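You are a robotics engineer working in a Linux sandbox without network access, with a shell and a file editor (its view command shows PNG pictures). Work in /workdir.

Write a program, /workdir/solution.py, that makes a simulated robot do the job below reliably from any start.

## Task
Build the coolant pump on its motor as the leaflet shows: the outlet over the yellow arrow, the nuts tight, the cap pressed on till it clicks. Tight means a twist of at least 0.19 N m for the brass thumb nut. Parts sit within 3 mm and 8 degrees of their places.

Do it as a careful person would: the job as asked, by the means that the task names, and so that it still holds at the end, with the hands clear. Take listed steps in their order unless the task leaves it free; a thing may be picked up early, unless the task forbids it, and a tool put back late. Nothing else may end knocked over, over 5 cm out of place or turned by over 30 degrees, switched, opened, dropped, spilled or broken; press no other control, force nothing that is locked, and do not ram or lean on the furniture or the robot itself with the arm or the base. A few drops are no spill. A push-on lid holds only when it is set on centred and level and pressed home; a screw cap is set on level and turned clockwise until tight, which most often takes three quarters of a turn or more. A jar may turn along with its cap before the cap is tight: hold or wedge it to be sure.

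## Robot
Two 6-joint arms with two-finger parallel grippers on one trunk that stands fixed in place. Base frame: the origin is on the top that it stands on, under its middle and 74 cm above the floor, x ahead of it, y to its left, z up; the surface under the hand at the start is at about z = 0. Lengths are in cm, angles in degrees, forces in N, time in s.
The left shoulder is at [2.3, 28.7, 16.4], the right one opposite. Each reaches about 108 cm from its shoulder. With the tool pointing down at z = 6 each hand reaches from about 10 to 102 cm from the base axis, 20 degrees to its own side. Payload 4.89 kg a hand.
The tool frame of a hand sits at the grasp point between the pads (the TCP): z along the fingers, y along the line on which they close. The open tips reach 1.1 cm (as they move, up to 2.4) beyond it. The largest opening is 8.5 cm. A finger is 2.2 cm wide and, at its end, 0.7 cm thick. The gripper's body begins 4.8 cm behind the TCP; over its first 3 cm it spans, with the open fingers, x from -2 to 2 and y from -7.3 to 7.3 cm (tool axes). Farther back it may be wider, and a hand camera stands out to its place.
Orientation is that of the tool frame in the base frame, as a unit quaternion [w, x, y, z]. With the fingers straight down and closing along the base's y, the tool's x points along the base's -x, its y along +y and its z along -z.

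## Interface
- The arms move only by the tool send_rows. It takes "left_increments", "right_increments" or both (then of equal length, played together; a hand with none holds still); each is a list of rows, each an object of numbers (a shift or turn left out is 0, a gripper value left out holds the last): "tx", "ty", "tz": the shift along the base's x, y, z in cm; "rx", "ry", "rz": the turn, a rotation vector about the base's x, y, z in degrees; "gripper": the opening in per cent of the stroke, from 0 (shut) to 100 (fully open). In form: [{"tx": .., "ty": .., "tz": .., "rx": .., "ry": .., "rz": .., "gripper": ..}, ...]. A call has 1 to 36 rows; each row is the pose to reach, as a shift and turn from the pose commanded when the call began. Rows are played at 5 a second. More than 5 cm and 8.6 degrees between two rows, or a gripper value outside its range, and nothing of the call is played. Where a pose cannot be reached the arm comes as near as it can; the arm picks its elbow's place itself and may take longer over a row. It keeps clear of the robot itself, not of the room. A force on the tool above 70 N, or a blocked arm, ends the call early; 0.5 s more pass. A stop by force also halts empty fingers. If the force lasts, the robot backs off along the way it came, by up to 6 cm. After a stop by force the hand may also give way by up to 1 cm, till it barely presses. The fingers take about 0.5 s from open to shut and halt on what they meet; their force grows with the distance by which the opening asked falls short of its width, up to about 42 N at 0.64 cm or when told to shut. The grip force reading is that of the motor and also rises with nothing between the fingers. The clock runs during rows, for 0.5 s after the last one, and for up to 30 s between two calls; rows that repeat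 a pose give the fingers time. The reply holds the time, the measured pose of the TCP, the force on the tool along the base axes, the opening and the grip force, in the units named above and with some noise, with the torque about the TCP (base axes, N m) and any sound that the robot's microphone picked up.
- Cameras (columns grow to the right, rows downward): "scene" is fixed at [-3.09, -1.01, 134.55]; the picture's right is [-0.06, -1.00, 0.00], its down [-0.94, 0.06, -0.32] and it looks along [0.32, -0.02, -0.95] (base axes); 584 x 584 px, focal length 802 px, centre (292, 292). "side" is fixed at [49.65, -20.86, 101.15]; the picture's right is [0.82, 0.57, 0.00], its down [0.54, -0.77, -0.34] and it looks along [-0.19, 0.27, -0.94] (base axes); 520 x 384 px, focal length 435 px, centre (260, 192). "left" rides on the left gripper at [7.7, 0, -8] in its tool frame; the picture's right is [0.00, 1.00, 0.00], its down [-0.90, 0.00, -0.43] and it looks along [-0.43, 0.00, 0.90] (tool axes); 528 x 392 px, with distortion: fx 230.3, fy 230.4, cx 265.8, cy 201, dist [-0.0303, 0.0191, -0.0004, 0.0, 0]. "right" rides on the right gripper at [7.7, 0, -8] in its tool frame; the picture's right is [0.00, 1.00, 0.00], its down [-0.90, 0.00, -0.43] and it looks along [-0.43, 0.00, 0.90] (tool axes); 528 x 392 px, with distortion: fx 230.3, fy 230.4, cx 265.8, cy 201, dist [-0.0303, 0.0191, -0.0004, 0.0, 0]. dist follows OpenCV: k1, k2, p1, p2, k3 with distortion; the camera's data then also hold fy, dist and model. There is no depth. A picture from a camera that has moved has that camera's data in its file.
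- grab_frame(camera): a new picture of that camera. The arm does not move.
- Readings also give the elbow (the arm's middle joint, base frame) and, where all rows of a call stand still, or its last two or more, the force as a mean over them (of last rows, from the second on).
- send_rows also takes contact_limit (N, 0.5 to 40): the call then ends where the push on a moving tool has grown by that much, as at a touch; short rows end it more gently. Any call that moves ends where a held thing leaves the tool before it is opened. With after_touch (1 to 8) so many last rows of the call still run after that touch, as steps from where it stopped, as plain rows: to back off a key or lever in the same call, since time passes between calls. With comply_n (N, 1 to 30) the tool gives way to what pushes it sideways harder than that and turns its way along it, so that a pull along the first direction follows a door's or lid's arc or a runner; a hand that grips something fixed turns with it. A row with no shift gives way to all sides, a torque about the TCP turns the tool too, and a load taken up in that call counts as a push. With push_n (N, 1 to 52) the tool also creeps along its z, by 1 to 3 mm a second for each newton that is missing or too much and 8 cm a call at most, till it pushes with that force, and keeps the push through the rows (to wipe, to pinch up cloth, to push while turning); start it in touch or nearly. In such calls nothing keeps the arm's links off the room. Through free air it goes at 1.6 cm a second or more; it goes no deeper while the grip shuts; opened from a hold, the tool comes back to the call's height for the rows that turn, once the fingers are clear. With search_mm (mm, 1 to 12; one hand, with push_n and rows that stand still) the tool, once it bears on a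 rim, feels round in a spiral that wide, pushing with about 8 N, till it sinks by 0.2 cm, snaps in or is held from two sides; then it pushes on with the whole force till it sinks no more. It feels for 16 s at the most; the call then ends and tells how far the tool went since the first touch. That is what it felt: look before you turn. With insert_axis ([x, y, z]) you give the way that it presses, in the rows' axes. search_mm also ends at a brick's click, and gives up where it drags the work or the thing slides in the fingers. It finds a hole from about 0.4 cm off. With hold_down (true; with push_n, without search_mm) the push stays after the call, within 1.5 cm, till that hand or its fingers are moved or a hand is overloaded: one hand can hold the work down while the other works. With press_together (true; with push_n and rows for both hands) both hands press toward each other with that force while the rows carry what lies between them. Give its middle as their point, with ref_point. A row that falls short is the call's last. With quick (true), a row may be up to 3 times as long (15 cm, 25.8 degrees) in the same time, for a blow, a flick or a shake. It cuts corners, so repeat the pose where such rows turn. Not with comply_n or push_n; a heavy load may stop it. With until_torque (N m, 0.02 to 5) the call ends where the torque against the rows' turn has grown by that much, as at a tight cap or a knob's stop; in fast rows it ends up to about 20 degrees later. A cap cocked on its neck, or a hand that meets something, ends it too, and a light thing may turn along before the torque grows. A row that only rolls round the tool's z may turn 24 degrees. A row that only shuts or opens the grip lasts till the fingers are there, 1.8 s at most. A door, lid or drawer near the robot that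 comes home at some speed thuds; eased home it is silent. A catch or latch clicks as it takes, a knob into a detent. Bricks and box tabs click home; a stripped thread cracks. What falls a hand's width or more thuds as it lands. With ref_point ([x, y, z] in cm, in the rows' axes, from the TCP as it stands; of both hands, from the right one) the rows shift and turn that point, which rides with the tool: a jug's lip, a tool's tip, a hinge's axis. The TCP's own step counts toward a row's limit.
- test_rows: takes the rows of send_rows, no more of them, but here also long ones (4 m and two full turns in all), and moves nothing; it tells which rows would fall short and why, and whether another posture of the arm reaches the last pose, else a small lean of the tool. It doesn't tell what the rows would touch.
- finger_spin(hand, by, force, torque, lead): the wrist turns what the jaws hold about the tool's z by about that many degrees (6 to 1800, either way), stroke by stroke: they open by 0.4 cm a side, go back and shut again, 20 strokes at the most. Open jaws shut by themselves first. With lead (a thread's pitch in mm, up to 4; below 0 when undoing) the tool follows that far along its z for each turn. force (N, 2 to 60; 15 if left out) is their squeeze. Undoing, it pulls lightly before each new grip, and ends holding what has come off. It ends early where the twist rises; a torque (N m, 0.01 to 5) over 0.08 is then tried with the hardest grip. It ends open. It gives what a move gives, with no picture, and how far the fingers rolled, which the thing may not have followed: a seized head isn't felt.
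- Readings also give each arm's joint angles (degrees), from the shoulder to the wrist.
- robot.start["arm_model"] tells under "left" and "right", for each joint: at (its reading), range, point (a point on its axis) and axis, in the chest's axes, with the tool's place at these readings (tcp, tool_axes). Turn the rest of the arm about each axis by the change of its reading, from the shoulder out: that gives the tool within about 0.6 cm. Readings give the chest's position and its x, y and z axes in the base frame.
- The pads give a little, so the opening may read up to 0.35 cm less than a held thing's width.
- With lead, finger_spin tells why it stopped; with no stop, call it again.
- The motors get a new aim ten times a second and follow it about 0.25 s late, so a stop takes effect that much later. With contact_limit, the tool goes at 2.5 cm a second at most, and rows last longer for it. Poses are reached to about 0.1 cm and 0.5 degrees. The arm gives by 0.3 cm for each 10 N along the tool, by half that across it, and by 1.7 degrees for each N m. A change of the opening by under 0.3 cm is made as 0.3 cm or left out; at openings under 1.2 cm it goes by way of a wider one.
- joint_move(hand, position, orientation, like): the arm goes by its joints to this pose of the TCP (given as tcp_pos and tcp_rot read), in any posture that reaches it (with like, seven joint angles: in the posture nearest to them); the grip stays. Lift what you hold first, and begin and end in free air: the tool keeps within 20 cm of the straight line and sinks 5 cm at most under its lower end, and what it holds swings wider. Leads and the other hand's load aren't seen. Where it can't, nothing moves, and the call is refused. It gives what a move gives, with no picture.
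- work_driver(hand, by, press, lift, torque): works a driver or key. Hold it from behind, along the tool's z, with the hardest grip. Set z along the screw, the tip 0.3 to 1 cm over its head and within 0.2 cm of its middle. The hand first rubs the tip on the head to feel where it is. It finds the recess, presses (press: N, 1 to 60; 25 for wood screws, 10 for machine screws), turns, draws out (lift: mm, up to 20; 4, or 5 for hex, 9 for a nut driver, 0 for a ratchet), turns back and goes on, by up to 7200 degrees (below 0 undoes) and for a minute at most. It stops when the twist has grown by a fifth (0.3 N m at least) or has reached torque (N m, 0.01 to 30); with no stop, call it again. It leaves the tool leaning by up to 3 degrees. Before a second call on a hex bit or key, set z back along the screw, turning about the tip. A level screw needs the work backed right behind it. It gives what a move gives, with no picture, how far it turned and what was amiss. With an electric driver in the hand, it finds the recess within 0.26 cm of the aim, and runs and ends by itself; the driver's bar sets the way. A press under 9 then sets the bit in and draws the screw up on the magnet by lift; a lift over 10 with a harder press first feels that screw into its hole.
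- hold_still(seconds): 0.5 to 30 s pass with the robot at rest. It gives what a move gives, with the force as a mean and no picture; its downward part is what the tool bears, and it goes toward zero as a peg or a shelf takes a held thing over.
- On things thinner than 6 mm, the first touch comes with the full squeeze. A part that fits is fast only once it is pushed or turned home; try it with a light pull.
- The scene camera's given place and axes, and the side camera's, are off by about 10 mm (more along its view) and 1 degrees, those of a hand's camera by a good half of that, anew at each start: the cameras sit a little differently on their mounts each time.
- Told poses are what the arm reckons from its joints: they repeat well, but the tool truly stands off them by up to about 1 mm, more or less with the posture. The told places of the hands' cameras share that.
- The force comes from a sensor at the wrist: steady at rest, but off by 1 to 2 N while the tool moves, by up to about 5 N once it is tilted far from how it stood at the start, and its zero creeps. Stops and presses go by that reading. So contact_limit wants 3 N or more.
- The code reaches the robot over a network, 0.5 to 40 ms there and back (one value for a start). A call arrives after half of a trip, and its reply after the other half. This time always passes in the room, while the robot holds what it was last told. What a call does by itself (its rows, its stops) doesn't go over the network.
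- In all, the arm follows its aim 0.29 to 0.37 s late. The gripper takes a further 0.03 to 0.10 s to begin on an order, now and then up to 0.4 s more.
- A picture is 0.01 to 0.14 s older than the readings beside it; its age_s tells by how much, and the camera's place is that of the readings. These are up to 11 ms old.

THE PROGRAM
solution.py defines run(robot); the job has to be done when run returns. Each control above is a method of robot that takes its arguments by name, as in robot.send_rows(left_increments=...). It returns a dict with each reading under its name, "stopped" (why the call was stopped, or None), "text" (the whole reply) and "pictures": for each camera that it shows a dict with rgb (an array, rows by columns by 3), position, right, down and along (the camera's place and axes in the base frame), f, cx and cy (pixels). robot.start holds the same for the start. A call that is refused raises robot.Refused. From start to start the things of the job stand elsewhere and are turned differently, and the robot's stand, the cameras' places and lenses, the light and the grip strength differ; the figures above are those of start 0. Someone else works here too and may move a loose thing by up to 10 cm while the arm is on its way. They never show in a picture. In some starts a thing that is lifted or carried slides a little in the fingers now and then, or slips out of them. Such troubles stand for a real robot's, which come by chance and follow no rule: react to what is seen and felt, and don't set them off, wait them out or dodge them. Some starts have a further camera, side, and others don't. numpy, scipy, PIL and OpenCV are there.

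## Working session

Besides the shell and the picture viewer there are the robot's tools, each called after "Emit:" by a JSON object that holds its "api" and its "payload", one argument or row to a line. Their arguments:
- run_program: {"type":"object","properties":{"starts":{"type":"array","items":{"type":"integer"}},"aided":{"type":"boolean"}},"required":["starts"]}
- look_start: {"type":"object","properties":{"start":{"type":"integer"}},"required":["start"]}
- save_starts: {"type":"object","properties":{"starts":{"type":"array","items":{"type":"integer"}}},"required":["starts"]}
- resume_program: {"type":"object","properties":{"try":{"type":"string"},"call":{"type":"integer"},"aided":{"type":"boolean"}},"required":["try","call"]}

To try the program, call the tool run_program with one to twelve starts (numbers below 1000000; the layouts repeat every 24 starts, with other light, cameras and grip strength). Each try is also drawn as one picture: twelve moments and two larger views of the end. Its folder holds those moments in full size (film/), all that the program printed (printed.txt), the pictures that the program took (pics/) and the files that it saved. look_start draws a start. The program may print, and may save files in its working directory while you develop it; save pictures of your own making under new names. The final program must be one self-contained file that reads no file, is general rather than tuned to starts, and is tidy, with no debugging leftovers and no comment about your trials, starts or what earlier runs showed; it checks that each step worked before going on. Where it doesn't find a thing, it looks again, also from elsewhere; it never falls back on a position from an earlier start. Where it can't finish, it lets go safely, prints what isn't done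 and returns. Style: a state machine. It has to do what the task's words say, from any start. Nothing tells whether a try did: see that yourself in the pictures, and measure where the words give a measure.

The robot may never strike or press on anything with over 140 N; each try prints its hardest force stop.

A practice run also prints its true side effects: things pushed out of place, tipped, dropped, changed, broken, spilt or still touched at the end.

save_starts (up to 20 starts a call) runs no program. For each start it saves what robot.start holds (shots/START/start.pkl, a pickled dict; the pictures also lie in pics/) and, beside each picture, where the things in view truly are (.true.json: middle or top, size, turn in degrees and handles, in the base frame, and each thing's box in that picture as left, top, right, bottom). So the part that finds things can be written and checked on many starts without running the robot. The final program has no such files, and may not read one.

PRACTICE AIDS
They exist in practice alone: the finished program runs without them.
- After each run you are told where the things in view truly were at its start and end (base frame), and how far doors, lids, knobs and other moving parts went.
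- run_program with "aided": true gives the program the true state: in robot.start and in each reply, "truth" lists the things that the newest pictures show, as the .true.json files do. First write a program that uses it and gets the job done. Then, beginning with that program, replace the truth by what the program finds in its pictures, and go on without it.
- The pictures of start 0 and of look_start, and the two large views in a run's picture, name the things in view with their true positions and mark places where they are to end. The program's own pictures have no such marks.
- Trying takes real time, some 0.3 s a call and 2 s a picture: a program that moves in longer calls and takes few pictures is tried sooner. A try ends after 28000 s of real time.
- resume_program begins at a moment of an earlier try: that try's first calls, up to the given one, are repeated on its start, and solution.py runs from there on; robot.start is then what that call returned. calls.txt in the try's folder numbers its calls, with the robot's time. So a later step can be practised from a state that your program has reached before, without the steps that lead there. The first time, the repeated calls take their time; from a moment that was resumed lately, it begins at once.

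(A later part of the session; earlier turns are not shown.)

View /workdir/tmp/m0.png

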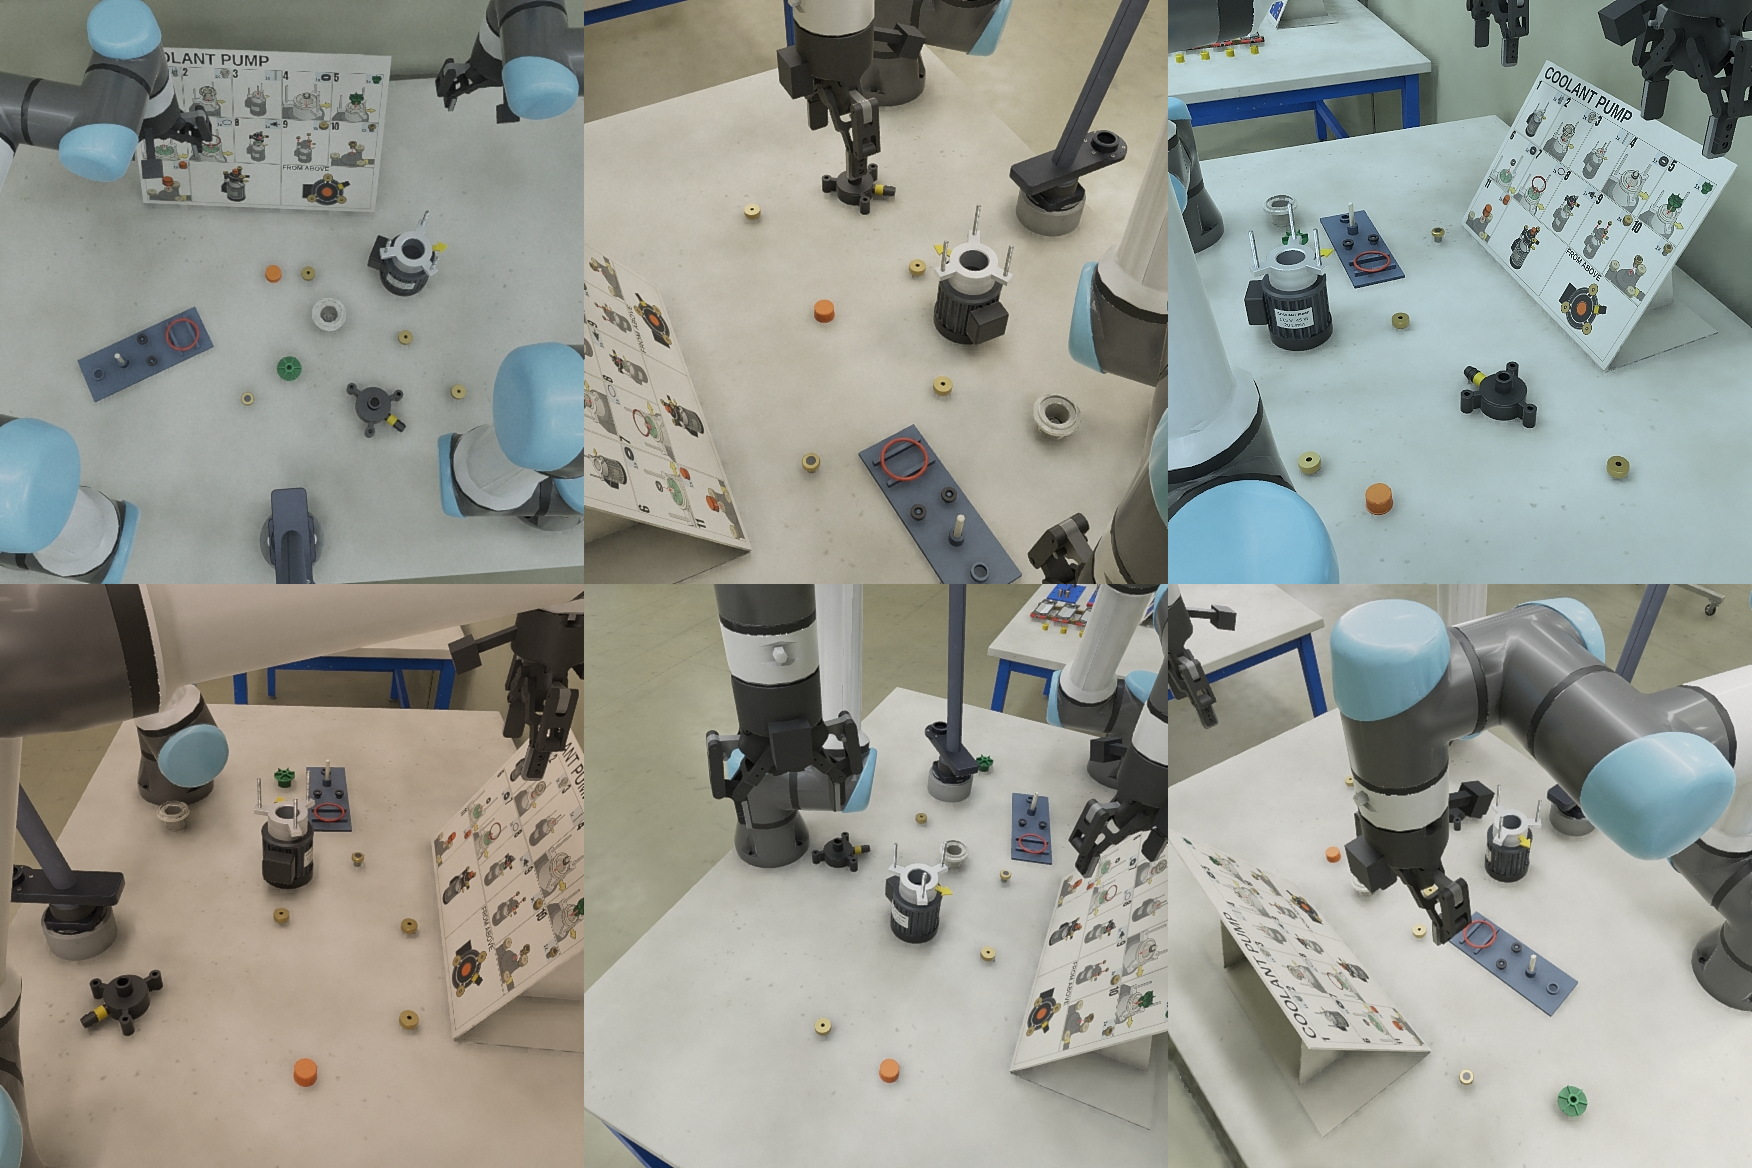

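View /workdir/tmp/leaf.png

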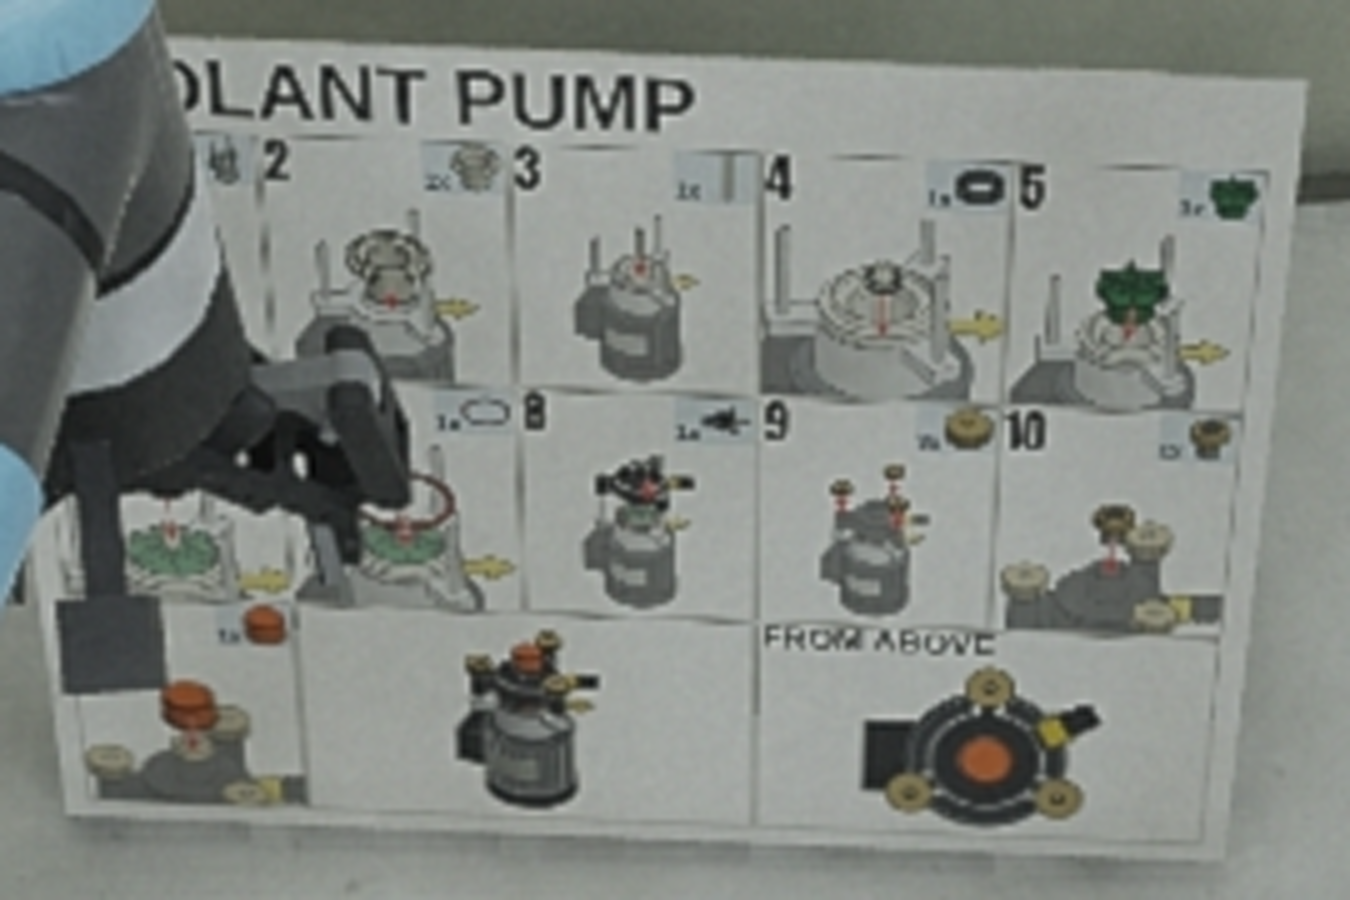

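```bash
cd /workdir; cat > tmp/b.py <<'E'
import cv2, numpy as np, pickle, json, os
for i in range(24):
    s=pickle.load(open(f'shots/{i}/start.pkl','rb'))
    t=json.load(open(f'shots/{i}/pics/000_scene.true.json'))
    sc=s['pictures']['scene']
    print(i,list(s['pictures']),'L',s['left_tcp_pos'],'R',s['right_tcp_pos'],'cam',sc['position'],sc['f'],sc['rgb'].shape, s['chest position'], s['pictures']['left']['rgb'].shape, s['pictures']['left']['f'])
    print('   ',' | '.join(f"{x['name'].split()[-1]}{x['centre'][:2]}{x['yaw']:.0f}" for x in t['things']))
    print('   ', {x['name']:(x['size'],x['foot_top_z']) for x in t['things']} if i<4 else '')
ims=[cv2.imread(f'shots/{i}/pics/000_scene.png') for i in range(24)]
ims=[cv2.resize(i,(584,584)) for i in ims]
rows=[np.hstack(ims[r*3:r*3+3]) for r in range(8)]
for k in range(4): cv2.imwrite(f'tmp/m{k}.png',np.vstack(rows[2*k:2*k+2]))
E
python3 tmp/b.py
```

```text
0 ['scene', 'right', 'left', 'side'] L [54.23, 14.49, 31.24] R [58.41, -31.93, 32.02] cam [ -3.09  -1.01 134.55] 802.3 (584, 584, 3) [-0.01, 0.02, 16.4] (392, 528, 3) 230.3
    motor[44.3, -22.5]-116 | casing[36.2, -8.8]-138 | spindle[30.8, 26.5]-68 | ring[30.6, 21.6]-68 | ring[34.5, 23.2]-68 | impeller[27.5, -1.5]87 | seal[34.9, 16.3]-68 | casing[20.2, -16.2]-163 | strainer[23.0, 5.8]-51 | nut[44.5, -6.0]-74 | nut[31.7, -21.7]28 | nut[21.8, -29.4]-66 | cap[44.9, 0.2]-149 | leaflet[67.5, 0.9]-97 | board[32.3, 22.8]-68
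    {'pump motor': ([11.6, 9.6, 17.8], [0.0, 17.8]), 'white rear casing': ([5.8, 5.8, 4.1], [0.0, 4.1]), 'ceramic spindle': ([0.8, 0.8, 5.6], [0.6, 6.2]), 'carbon thrust ring': ([1.8, 1.8, 0.5], [1.4, 1.9]), 'green impeller': ([4.2, 4.2, 3.0], [0.0, 3.0]), 'red casing seal': ([5.7, 5.7, 0.4], [1.4, 1.8]), 'black front casing': ([10.6, 8.4, 4.6], [0.0, 4.6]), 'brass inlet strainer': ([2.2, 2.2, 2.1], [0.0, 2.1]), 'brass thumb nut': ([2.5, 2.4, 1.5], [0.0, 1.5]), 'orange inlet cap': ([2.8, 2.8, 1.8], [0.0, 1.8]), 'pump leaflet': ([42.0, 19.3, 26.5], [0.0, 26.5]), 'pump parts board': ([22.0, 8.0, 2.2], [0.0, 2.2])}
1 ['scene', 'right', 'left', 'side'] L [46.95, 59.87, 31.61] R [38.54, 4.98, 31.94] cam [67.42 66.36 86.76] 802.3 (584, 584, 3) [0.0, 0.0, 16.41] (392, 528, 3) 230.3
    motor[23.5, 12.5]-93 | casing[22.5, 31.5]32 | spindle[40.9, 38.3]-87 | ring[39.1, 33.7]-87 | ring[43.3, 33.9]-87 | impeller[20.4, 45.6]177 | seal[41.4, 27.3]-87 | casing[23.2, -17.9]113 | strainer[51.4, 22.5]172 | nut[31.7, 20.2]177 | nut[40.8, -20.6]-53 | nut[24.2, 1.1]121 | cap[39.7, 2.0]56 | leaflet[69.6, 7.0]-94 | board[41.1, 34.3]-87
    {'pump motor': ([11.6, 9.6, 17.8], [0.0, 17.8]), 'white rear casing': ([5.8, 5.8, 4.1], [0.0, 4.1]), 'ceramic spindle': ([0.8, 0.8, 5.6], [0.6, 6.2]), 'carbon thrust ring': ([1.8, 1.8, 0.5], [1.4, 1.9]), 'green impeller': ([4.2, 4.2, 3.0], [0.0, 3.0]), 'red casing seal': ([5.7, 5.7, 0.4], [1.4, 1.8]), 'black front casing': ([10.6, 8.4, 4.6], [0.0, 4.6]), 'brass inlet strainer': ([2.2, 2.2, 2.1], [0.0, 2.1]), 'brass thumb nut': ([2.5, 2.4, 1.5], [0.0, 1.5]), 'orange inlet cap': ([2.8, 2.8, 1.8], [0.0, 1.8]), 'pump leaflet': ([42.0, 19.3, 26.5], [0.0, 26.5]), 'pump parts board': ([22.0, 8.0, 2.2], [0.0, 2.2])}
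2 ['scene', 'right', 'left', 'side'] L [52.65, 19.39, 32.19] R [50.83, -23.78, 37.81] cam [  7.66 -72.2   63.61] 737.6 (584, 584, 3) [0.01, 0.01, 16.4] (392, 528, 3) 230.3
    motor[18.7, 8.9]-19 | casing[23.1, 39.5]3 | spindle[33.0, 30.5]-91 | ring[30.9, 26.0]-91 | ring[35.1, 26.0]-91 | impeller[23.2, 29.4]-63 | seal[32.9, 19.5]-91 | casing[37.6, -14.3]79 | strainer[45.5, 23.6]-72 | nut[45.6, -29.9]76 | nut[14.3, -16.2]161 | nut[32.2, 4.4]-179 | cap[19.9, -23.8]-117 | leaflet[61.6, 6.4]-87 | board[32.9, 26.5]-91
    {'pump motor': ([11.6, 9.6, 17.8], [0.0, 17.8]), 'white rear casing': ([5.8, 5.8, 4.1], [0.0, 4.1]), 'ceramic spindle': ([0.8, 0.8, 5.6], [0.6, 6.2]), 'carbon thrust ring': ([1.8, 1.8, 0.5], [1.4, 1.9]), 'green impeller': ([4.2, 4.2, 3.0], [0.0, 3.0]), 'red casing seal': ([5.7, 5.7, 0.4], [1.4, 1.8]), 'black front casing': ([10.6, 8.4, 4.6], [0.0, 4.6]), 'brass inlet strainer': ([2.2, 2.2, 2.1], [0.0, 2.1]), 'brass thumb nut': ([2.5, 2.4, 1.5], [0.0, 1.5]), 'orange inlet cap': ([2.8, 2.8, 1.8], [0.0, 1.8]), 'pump leaflet': ([42.0, 19.3, 26.5], [0.0, 26.5]), 'pump parts board': ([22.0, 8.0, 2.2], [0.0, 2.2])}
3 ['scene', 'right', 'left', 'side'] L [43.28, 45.24, 34.58] R [56.0, -2.17, 34.44] cam [ 34.13 -61.73  66.25] 618.8 (584, 584, 3) [0.0, 0.02, 16.4] (392, 528, 3) 230.3
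    motor[29.1, 15.6]78 | casing[8.4, 28.3]88 | spindle[36.1, 43.1]-87 | ring[34.3, 38.5]-87 | ring[38.5, 38.7]-87 | impeller[27.6, 43.7]-109 | seal[36.6, 32.1]-87 | casing[9.5, -13.3]-166 | strainer[41.4, 18.9]56 | nut[29.4, 4.9]108 | nut[48.7, 3.7]47 | nut[47.0, -13.5]-51 | cap[33.9, -21.7]-162 | leaflet[63.2, 4.6]-93 | board[36.3, 39.1]-87
    {'pump motor': ([11.6, 9.6, 17.8], [0.0, 17.8]), 'white rear casing': ([5.8, 5.8, 4.1], [0.0, 4.1]), 'ceramic spindle': ([0.8, 0.8, 5.6], [0.6, 6.2]), 'carbon thrust ring': ([1.8, 1.8, 0.5], [1.4, 1.9]), 'green impeller': ([4.2, 4.2, 3.0], [0.0, 3.0]), 'red casing seal': ([5.7, 5.7, 0.4], [1.4, 1.8]), 'black front casing': ([10.6, 8.4, 4.6], [0.0, 4.6]), 'brass inlet strainer': ([2.2, 2.2, 2.1], [0.0, 2.1]), 'brass thumb nut': ([2.5, 2.4, 1.5], [0.0, 1.5]), 'orange inlet cap': ([2.8, 2.8, 1.8], [0.0, 1.8]), 'pump leaflet': ([42.0, 19.3, 26.5], [0.0, 26.5]), 'pump parts board': ([22.0, 8.0, 2.2], [0.0, 2.2])}
4 ['scene', 'right', 'left', 'side'] L [55.74, -6.55, 31.11] R [45.34, -42.64, 39.48] cam [ 89.99 -49.02  74.62] 535.0 (584, 584, 3) [0.0, 0.01, 16.38] (392, 528, 3) 230.3
    motor[34.4, -21.9]14 | casing[22.5, -9.2]67 | spindle[14.1, 13.2]-29 | ring[17.0, 9.3]-29 | ring[19.1, 13.0]-29 | impeller[-5.1, 11.3]-2 | seal[23.7, 7.9]-29 | casing[13.8, -29.3]56 | strainer[30.0, -1.7]-178 | nut[49.8, -42.7]159 | nut[8.9, -10.5]-47 | nut[45.3, -13.0]64 | cap[59.2, -35.4]-56 | leaflet[55.3, 2.1]-42
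    
5 ['scene', 'right', 'left', 'side'] L [53.4, 17.24, 37.29] R [54.76, -31.26, 36.62] cam [72.28 46.27 84.87] 561.3 (584, 584, 3) [0.01, 0.0, 16.42] (392, 528, 3) 230.3
    motor[18.6, -0.3]49 | casing[42.9, -13.4]122 | spindle[33.0, 19.4]-82 | ring[31.7, 14.7]-82 | ring[35.8, 15.2]-82 | impeller[43.9, 38.0]-178 | seal[34.5, 8.5]-82 | casing[16.6, -17.2]91 | strainer[52.8, 25.4]-39 | nut[34.9, -4.6]-79 | nut[28.6, -39.2]4 | nut[41.8, 0.8]-174 | cap[43.2, -24.2]-29 | leaflet[62.7, -2.8]-92 | board[33.6, 15.4]-82
    
6 ['scene', 'right', 'left', 'side'] L [51.57, 21.92, 36.42] R [51.23, -22.93, 36.8] cam [ 1.31 78.05 75.81] 664.7 (584, 584, 3) [0.02, -0.02, 16.39] (392, 528, 3) 230.3
    motor[21.4, -7.9]85 | casing[39.2, 45.4]36 | spindle[22.3, 29.8]-90 | ring[20.3, 25.3]-90 | ring[24.5, 25.3]-90 | impeller[51.3, 23.3]171 | seal[22.3, 18.8]-90 | casing[15.0, -22.9]18 | strainer[7.3, 4.9]50 | nut[33.5, -12.2]131 | nut[30.0, -37.1]41 | nut[35.0, -3.8]-3 | cap[27.3, -23.5]-40 | leaflet[62.5, -5.6]-88
    
7 ['scene', 'right', 'left', 'side'] L [56.0, 3.25, 32.42] R [46.67, -30.92, 37.78] cam [-35.38  14.29  80.16] 692.8 (584, 584, 3) [0.0, -0.01, 16.39] (392, 528, 3) 230.3
    motor[20.3, -10.1]170 | casing[6.7, -14.2]137 | spindle[7.2, 11.5]-50 | ring[8.6, 6.8]-50 | ring[11.8, 9.5]-50 | impeller[9.8, 25.9]-3 | seal[14.3, 3.1]-50 | casing[14.5, -28.9]114 | strainer[28.8, 16.9]-36 | nut[56.3, -22.6]91 | nut[33.5, -20.0]2 | nut[28.8, -2.0]-5 | cap[34.1, -6.7]-15 | leaflet[55.3, 0.7]-47
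    
8 ['scene', 'right', 'left', 'side'] L [47.37, -3.17, 38.62] R [49.67, -62.14, 38.54] cam [-53.25  23.74 112.95] 802.3 (584, 584, 3) [0.01, -0.01, 16.42] (392, 528, 3) 230.3
    motor[23.2, -14.7]177 | casing[-3.9, -17.4]-64 | spindle[8.5, 5.7]-45 | ring[10.3, 1.1]-45 | ring[13.2, 4.0]-45 | impeller[8.4, 19.0]-33 | seal[16.3, -2.1]-45 | casing[32.5, -34.6]-54 | strainer[7.9, -6.9]49 | nut[49.2, -52.6]177 | nut[39.0, -21.5]-180 | nut[18.4, -24.6]-35 | cap[54.7, -38.7]-4 | leaflet[48.2, -2.6]-55
    
9 ['scene', 'right', 'left', 'side'] L [30.89, 77.5, 36.59] R [38.81, 2.29, 32.66] cam [-26.06 -25.25  82.72] 676.3 (584, 584, 3) [-0.0, 0.01, 16.38] (392, 528, 3) 230.3
    motor[34.0, 19.8]-179 | casing[13.5, 22.1]63 | spindle[35.0, 43.0]-90 | ring[33.0, 38.5]-90 | ring[37.2, 38.5]-90 | impeller[23.7, 51.6]-175 | seal[35.0, 32.0]-90 | casing[18.4, -2.3]-71 | strainer[43.1, 43.1]-60 | nut[18.4, -13.6]28 | nut[47.7, 8.5]142 | nut[45.4, 13.1]-89 | cap[29.5, 0.0]29 | leaflet[61.8, 20.5]-91
    
10 ['scene', 'right', 'left', 'side'] L [22.98, 31.28, 34.03] R [38.62, 3.63, 37.24] cam [45.29 71.18 77.67] 664.4 (584, 584, 3) [0.0, 0.0, 16.4] (392, 528, 3) 230.3
    motor[24.5, 25.9]88 | casing[12.6, 17.0]92 | spindle[35.0, 43.0]-90 | ring[33.0, 38.5]-90 | ring[37.2, 38.5]-90 | impeller[24.7, 12.8]166 | seal[35.0, 32.0]-90 | casing[19.1, -2.4]-177 | strainer[41.2, 24.4]10 | nut[27.7, -1.8]93 | nut[28.6, 5.5]-123 | nut[44.9, 1.2]-49 | cap[30.8, -10.5]-16 | board[35.0, 39.0]-90 | leaflet[60.6, 27.4]-85
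    
11 ['scene', 'right', 'left', 'side'] L [55.69, 6.82, 37.45] R [44.9, -33.57, 38.79] cam [ 60.02 -58.73  79.55] 673.5 (584, 584, 3) [-0.01, 0.01, 16.38] (392, 528, 3) 230.3
    motor[44.3, -20.5]-79 | casing[28.3, 26.5]99 | spindle[41.5, 19.9]-75 | ring[40.8, 15.1]-75 | ring[44.8, 16.2]-75 | impeller[23.0, 8.0]-6 | seal[44.4, 9.3]-75 | casing[44.2, -36.5]-105 | strainer[29.9, 1.0]121 | nut[31.4, -6.6]178 | nut[28.8, -27.1]-22 | nut[44.5, -6.3]-115 | cap[21.8, -17.7]-91 | leaflet[62.5, 8.7]-87 | board[42.6, 16.1]-75
    
12 ['scene', 'right', 'left', 'side'] L [45.63, 13.1, 31.69] R [48.39, -28.36, 36.51] cam [  72.18 -143.93  100.8 ] 802.3 (584, 584, 3) [-0.01, 0.01, 16.39] (392, 528, 3) 230.3
    motor[30.5, -10.1]-31 | casing[12.0, -15.3]82 | spindle[12.4, 12.4]-44 | ring[14.2, 7.8]-44 | ring[17.1, 10.8]-44 | impeller[17.2, -25.4]108 | seal[20.3, 4.7]-44 | casing[28.1, -40.9]16 | strainer[30.7, 3.9]104 | nut[50.0, -18.6]112 | nut[44.0, -42.5]5 | nut[44.5, -17.0]-177 | cap[36.5, -0.1]143 | leaflet[50.6, 7.0]-43 | board[15.2, 9.6]-44
    
13 ['scene', 'right', 'left', 'side'] L [48.11, 40.27, 38.54] R [55.87, -5.22, 31.38] cam [ -6.99 103.02  88.47] 782.5 (584, 584, 3) [-0.0, 0.01, 16.41] (392, 528, 3) 230.3
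    motor[21.7, 12.1]-32 | casing[43.9, 29.0]-146 | spindle[30.1, 35.8]-91 | ring[28.0, 31.4]-91 | ring[32.2, 31.3]-91 | impeller[17.7, 32.1]-3 | seal[29.8, 24.8]-91 | casing[22.7, -13.8]29 | strainer[34.9, 16.9]156 | nut[45.6, 7.9]86 | nut[36.0, 0.2]50 | nut[38.4, 5.7]-18 | cap[37.0, -28.2]92 | leaflet[62.5, -1.7]-91 | board[30.0, 31.8]-91
    
14 ['scene', 'right', 'left', 'side'] L [56.08, -0.97, 32.1] R [49.0, -57.29, 36.05] cam [53.55 71.39 39.4 ] 636.4 (584, 584, 3) [0.0, 0.0, 16.4] (392, 528, 3) 230.3
    motor[7.1, -14.6]146 | casing[42.9, -29.9]68 | spindle[27.7, 15.9]-102 | ring[24.9, 11.9]-102 | ring[29.0, 11.0]-102 | impeller[27.8, -20.1]99 | seal[25.5, 5.1]-102 | casing[18.2, -31.8]148 | strainer[40.5, 22.8]-24 | nut[34.8, -15.0]-44 | nut[35.9, -36.5]76 | nut[36.1, -3.3]-105 | cap[26.8, -44.0]166 | leaflet[63.2, -25.0]-80 | board[26.9, 11.9]-102
    
15 ['scene', 'right', 'left', 'side'] L [50.46, 24.58, 39.55] R [51.79, -21.57, 29.52] cam [ 13.53  15.78 110.61] 588.2 (584, 584, 3) [0.01, -0.02, 16.41] (392, 528, 3) 230.3
    motor[16.7, 4.5]85 | casing[18.1, -8.2]-28 | spindle[36.7, 16.5]-81 | ring[35.4, 11.8]-81 | ring[39.5, 12.4]-81 | impeller[21.1, 28.6]12 | seal[38.3, 5.7]-81 | casing[41.2, -9.4]33 | strainer[54.7, 32.7]43 | nut[30.5, -5.0]14 | nut[45.0, -23.2]-120 | nut[47.6, 10.0]104 | cap[35.4, -21.5]175 | leaflet[63.0, -11.3]-86 | board[37.3, 12.6]-81
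    
16 ['scene', 'right', 'left', 'side'] L [46.78, 7.98, 29.01] R [59.13, -41.17, 33.0] cam [-18.53   7.46  78.14] 617.4 (584, 584, 3) [0.01, -0.0, 16.42] (392, 528, 3) 230.3
    motor[25.6, -9.0]39 | casing[8.9, -11.7]-36 | spindle[12.6, 9.3]-44 | ring[14.5, 4.8]-44 | ring[17.4, 7.8]-44 | impeller[14.5, -5.8]178 | seal[20.6, 1.7]-44 | casing[34.7, -23.7]-120 | strainer[27.2, 8.8]70 | nut[38.4, -6.6]-9 | nut[64.8, -21.4]-50 | nut[35.9, -35.8]-151 | cap[51.0, -21.0]-169 | leaflet[52.3, 3.0]-45 | board[15.5, 6.5]-44
    
17 ['scene', 'right', 'left', 'side'] L [56.11, -0.99, 36.06] R [65.35, -28.19, 27.23] cam [-19.19 -17.68  92.25] 548.1 (584, 584, 3) [0.0, 0.01, 16.42] (392, 528, 3) 230.3
    motor[29.6, -16.4]133 | casing[-6.2, -8.2]121 | spindle[9.6, 7.8]-36 | ring[12.1, 3.6]-36 | ring[14.5, 7.0]-36 | impeller[21.4, 21.4]-136 | seal[18.5, 1.4]-36 | casing[38.6, -27.8]7 | strainer[33.6, -3.3]-30 | nut[55.7, -29.9]85 | nut[26.9, -5.6]-122 | nut[31.6, -44.4]159 | cap[45.8, -16.5]178 | leaflet[50.9, 9.7]-34
    
18 ['scene', 'right', 'left', 'side'] L [38.73, -3.34, 36.17] R [55.97, -57.01, 36.84] cam [ 79.08 -50.36  93.17] 692.2 (584, 584, 3) [0.02, 0.01, 16.4] (392, 528, 3) 230.3
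    motor[26.6, -7.6]-132 | casing[19.2, 13.6]-162 | spindle[5.7, 8.5]-44 | ring[7.5, 4.0]-44 | ring[10.5, 7.0]-44 | impeller[-2.6, -10.1]-177 | seal[13.6, 0.9]-44 | casing[7.6, -20.1]139 | strainer[12.0, -12.4]-165 | nut[32.2, -19.2]21 | nut[53.1, -37.3]22 | nut[48.4, -30.5]-56 | cap[36.5, -35.0]-125 | leaflet[49.4, 0.7]-47
    
19 ['scene', 'right', 'left', 'side'] L [53.28, 17.62, 33.51] R [51.1, -23.25, 29.41] cam [  5.89 -76.94  80.28] 729.3 (584, 584, 3) [0.01, -0.0, 16.4] (392, 528, 3) 230.3
    motor[21.9, 2.2]62 | casing[52.1, 25.3]83 | spindle[36.5, 23.1]-82 | ring[35.1, 18.4]-82 | ring[39.3, 18.9]-82 | impeller[9.3, 12.4]-133 | seal[37.9, 12.2]-82 | casing[26.5, -25.5]69 | strainer[45.3, -8.0]-58 | nut[46.5, -43.5]-56 | nut[50.2, -23.2]75 | nut[41.1, -15.5]-22 | cap[49.1, -16.6]71 | leaflet[64.2, -11.6]-89 | board[37.0, 19.1]-82
    
20 ['scene', 'right', 'left', 'side'] L [44.88, 48.98, 29.62] R [47.48, -0.04, 33.14] cam [75.7  37.83 88.42] 679.4 (584, 584, 3) [0.01, -0.02, 16.41] (392, 528, 3) 230.3
    motor[30.1, 14.8]-135 | casing[38.7, 38.8]53 | spindle[49.0, 34.3]-133 | ring[44.5, 32.4]-133 | ring[47.5, 29.5]-133 | impeller[46.2, 48.6]-177 | seal[41.5, 26.3]-133 | casing[8.1, 17.2]38 | strainer[39.3, 10.1]-160 | nut[25.5, -0.6]26 | nut[21.2, -7.4]-120 | nut[13.5, 10.4]52 | cap[9.0, -4.2]-138 | leaflet[53.3, 0.4]-142 | board[46.3, 31.4]-133
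    
21 ['scene', 'right', 'left', 'side'] L [54.98, 11.05, 31.38] R [46.16, -31.88, 34.24] cam [18.1  63.5  72.65] 773.1 (584, 584, 3) [0.02, -0.01, 16.39] (392, 528, 3) 230.3
    motor[20.4, -32.5]-131 | casing[41.8, -9.8]-138 | spindle[41.8, 23.7]-90 | ring[39.8, 19.2]-90 | ring[44.0, 19.2]-90 | impeller[18.2, 24.0]155 | seal[41.8, 12.7]-90 | casing[15.4, 1.9]90 | strainer[26.9, 28.1]-52 | nut[33.2, 5.8]-84 | nut[35.7, -27.1]132 | nut[34.5, -9.3]103 | cap[27.7, -4.9]-82 | leaflet[67.7, 0.0]-96 | board[41.8, 19.7]-90
    
22 ['scene', 'right', 'left', 'side'] L [57.39, 18.35, 30.17] R [49.15, -27.0, 38.05] cam [ 67.82 -53.88  75.97] 695.0 (584, 584, 3) [0.01, -0.01, 16.39] (392, 528, 3) 230.3
    motor[26.7, -4.3]11 | casing[39.6, 32.7]-78 | spindle[37.6, 20.0]-93 | ring[35.4, 15.6]-93 | ring[39.6, 15.4]-93 | impeller[28.5, 38.2]-49 | seal[37.1, 9.0]-93 | casing[25.8, -20.5]172 | strainer[28.8, 11.9]-77 | nut[47.1, -4.7]-31 | nut[29.2, -31.9]-53 | nut[41.3, -5.3]132 | cap[41.6, -33.9]28 | leaflet[65.4, -0.6]-106 | board[37.5, 16.0]-93
    
23 ['scene', 'right', 'left', 'side'] L [47.26, -4.53, 28.66] R [65.34, -28.18, 28.78] cam [-11.97  17.53  91.44] 572.7 (584, 584, 3) [0.01, -0.02, 16.4] (392, 528, 3) 230.3
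    motor[11.2, -15.2]80 | casing[-6.7, -8.8]-12 | spindle[7.3, 8.0]-44 | ring[9.1, 3.4]-44 | ring[12.0, 6.5]-44 | impeller[20.0, 7.8]56 | seal[15.2, 0.4]-44 | casing[30.6, -29.2]44 | strainer[28.5, -15.1]175 | nut[37.0, -17.5]115 | nut[25.1, -11.1]-49 | nut[42.9, -28.5]73 | cap[39.5, -35.6]123 | leaflet[48.6, 5.4]-38
    
```

View /workdir/tmp/m1.png

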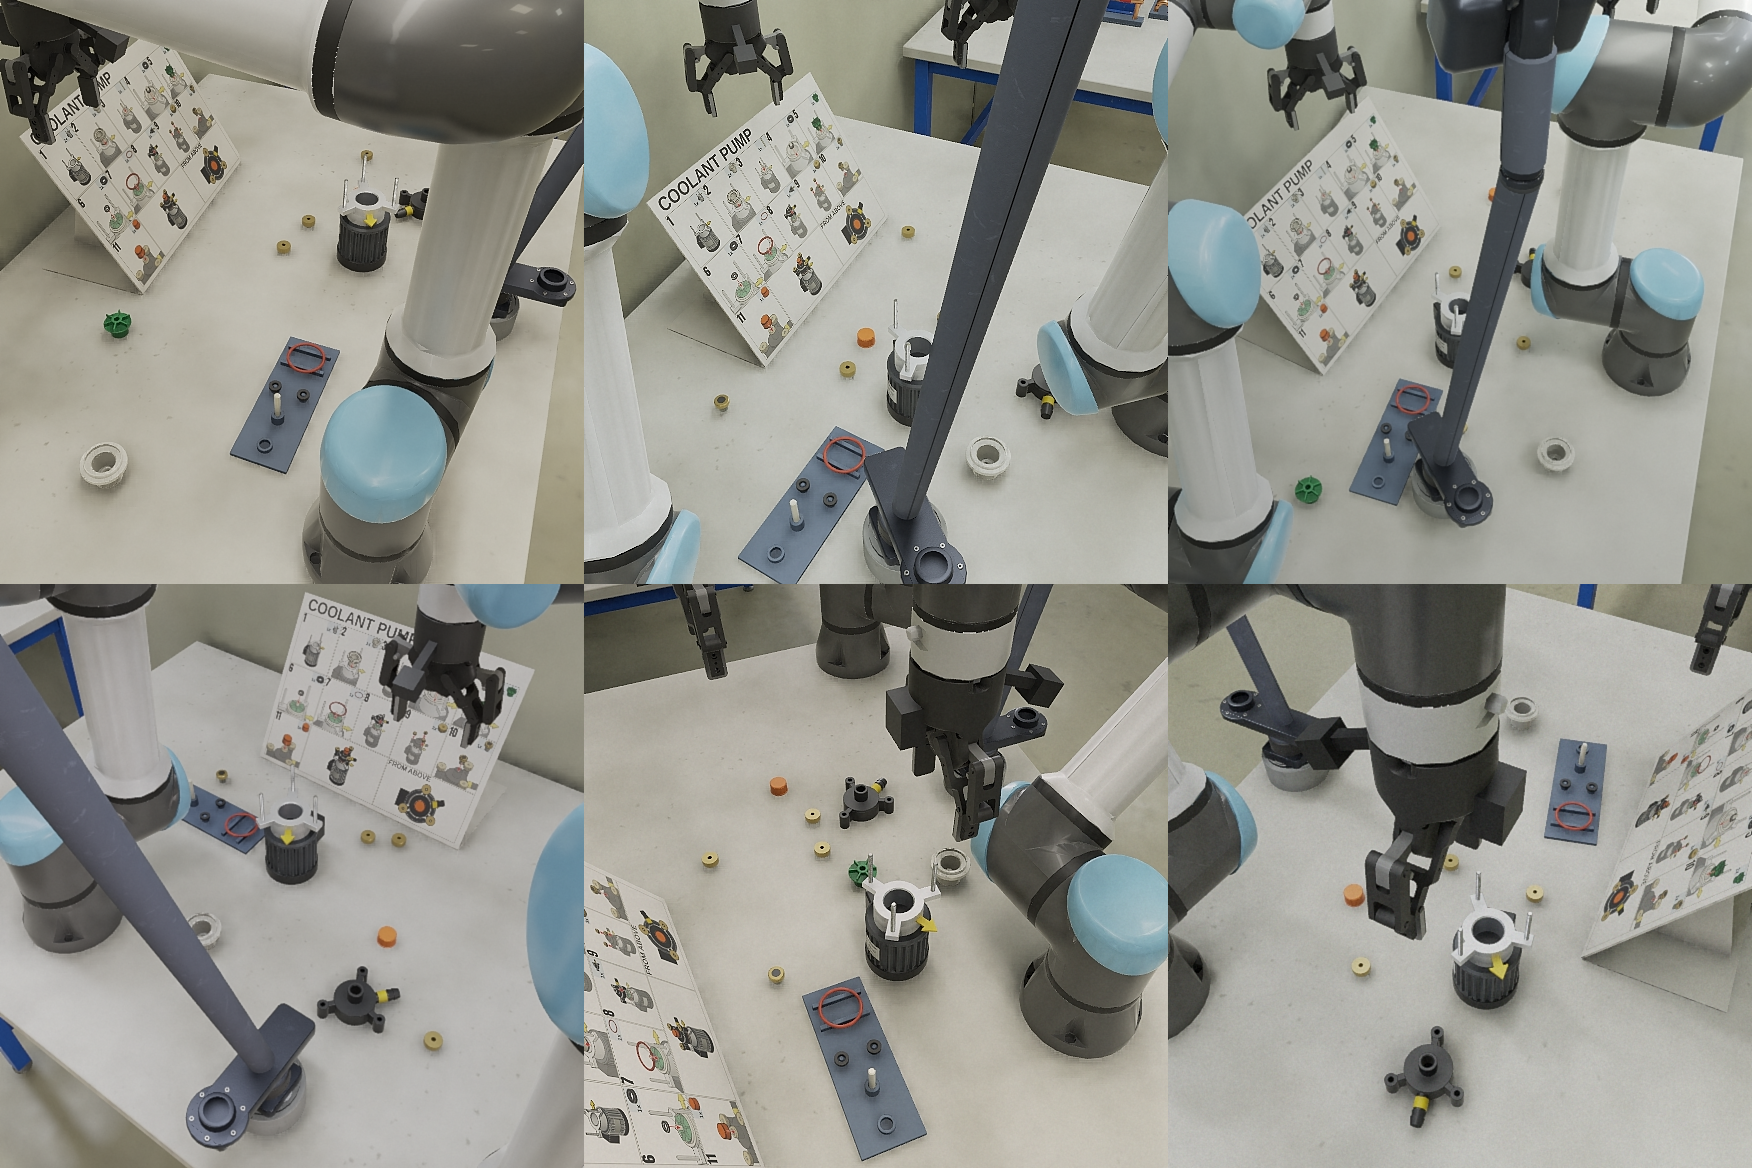

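View /workdir/tmp/m2.png

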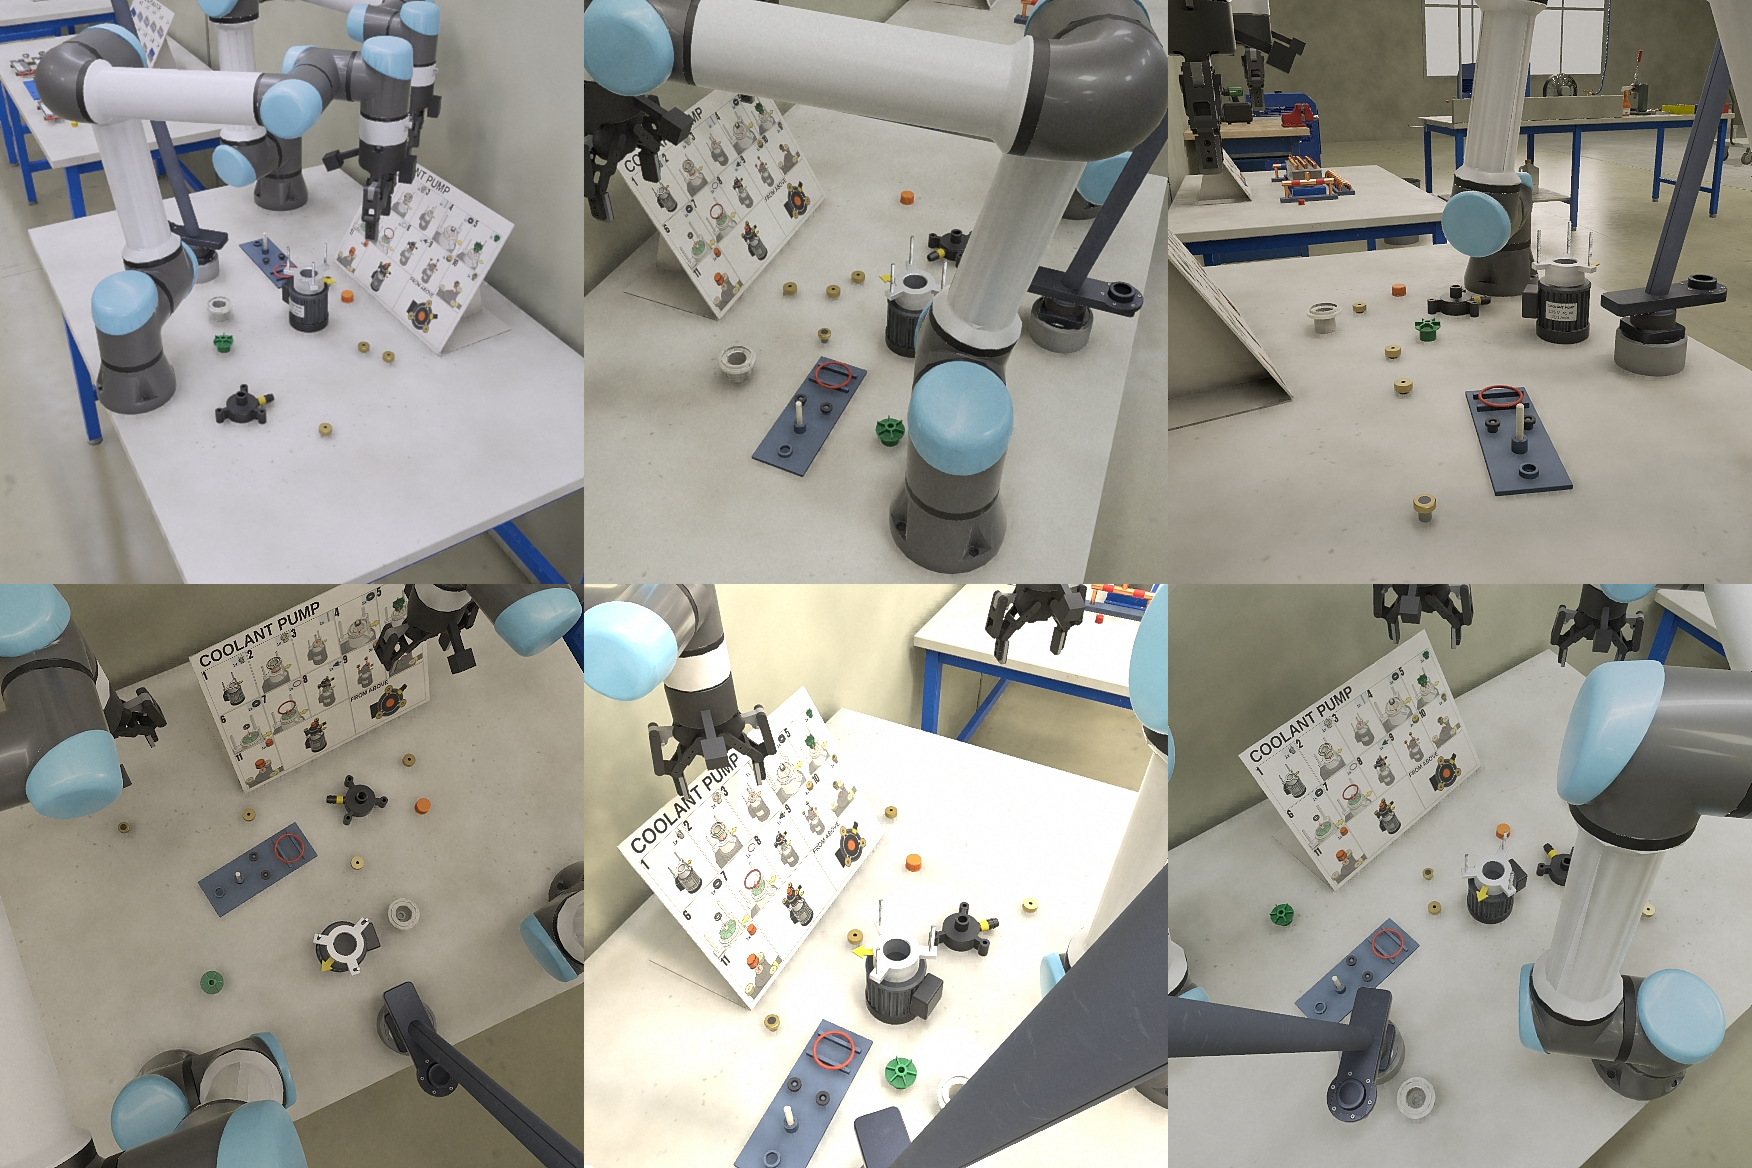

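View /workdir/tmp/m3.png

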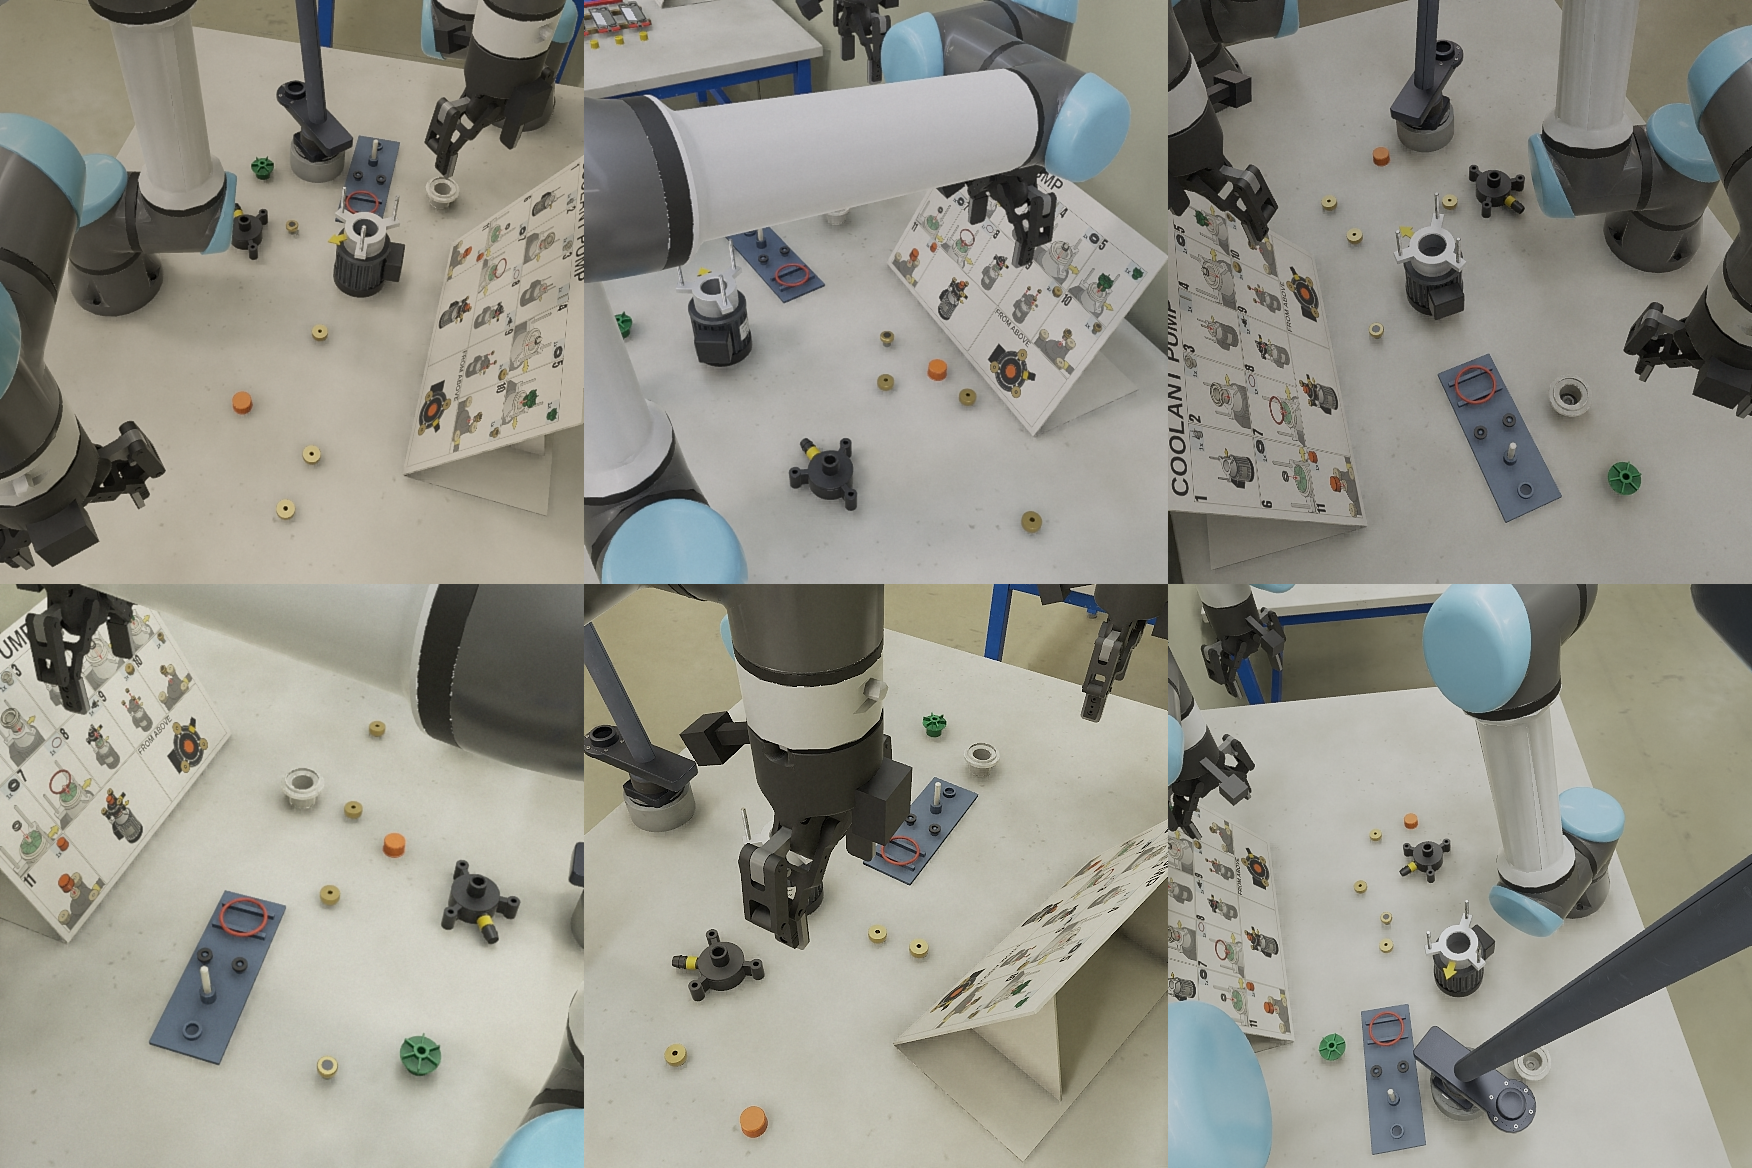

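```bash
cd /workdir; cat > solution.py <<'E'
import numpy as np, time, os, pickle
from scipy.spatial.transform import Rotation as Rot

def quat_R(q): return Rot.from_quat([q[1],q[2],q[3],q[0]]).as_matrix()
def Rz(a): return Rot.from_euler('z',a,degrees=True).as_matrix()
def Ry(a): return Rot.from_euler('y',a,degrees=True).as_matrix()
DOWN=np.diag([-1.,1.,-1.])
class A:
    def __init__(s,robot): s.r=robot; s.last=robot.start; s.n=0
    def pose(s,h): return np.array(s.last[h+'_tcp_pos']),quat_R(s.last[h+'_tcp_rot'])
    def go(s,h,p,R,grip=None):
        p0,R0=s.pose(h); d=np.array(p)-p0; rv=Rot.from_matrix(R@R0.T).as_rotvec(degrees=True)
        n=int(max(1,np.ceil(np.linalg.norm(d)/3),np.ceil(np.linalg.norm(rv)/8)))
        rows=[]
        for i in range(1,n+1):
            a=d*i/n; b=rv*i/n
            r=dict(tx=a[0],ty=a[1],tz=a[2],rx=b[0],ry=b[1],rz=b[2])
            if grip is not None: r['gripper']=grip
            rows.append({k:float(v) for k,v in r.items()})
        t=time.time()
        s.last=s.r.send_rows(**{h+'_increments':rows})
        print('move',h,n,'real',round(time.time()-t,2),s.last['stopped'],list(s.last['pictures']),s.last[h+'_tcp_pos'],p)
    def shot(s,c):
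        t=time.time()
        r=s.r.grab_frame(camera=c)
        print('shot',round(time.time()-t,2),list(r.keys()))
        return r
def run(robot):
    print(os.getcwd(), os.listdir('.'))
    print([m for m in dir(robot) if not m.startswith('_')])
    a=A(robot)
    print(robot.start.get('truth'))
    a.go('left',[45,30,34],DOWN)
    print(a.last['text'])
    R=Rz(-7)@Ry(-20)@DOWN
    for y,z,x in [(12,21,58),(0,21,57),(-12,21,55.5),(-12,14,51),(0,14,52),(12,14,53.5)]:
        a.go('left',[x,y,z+3],R)
        r=a.shot('left')
    print(r['text'])
E
```

```text
(no output)
```

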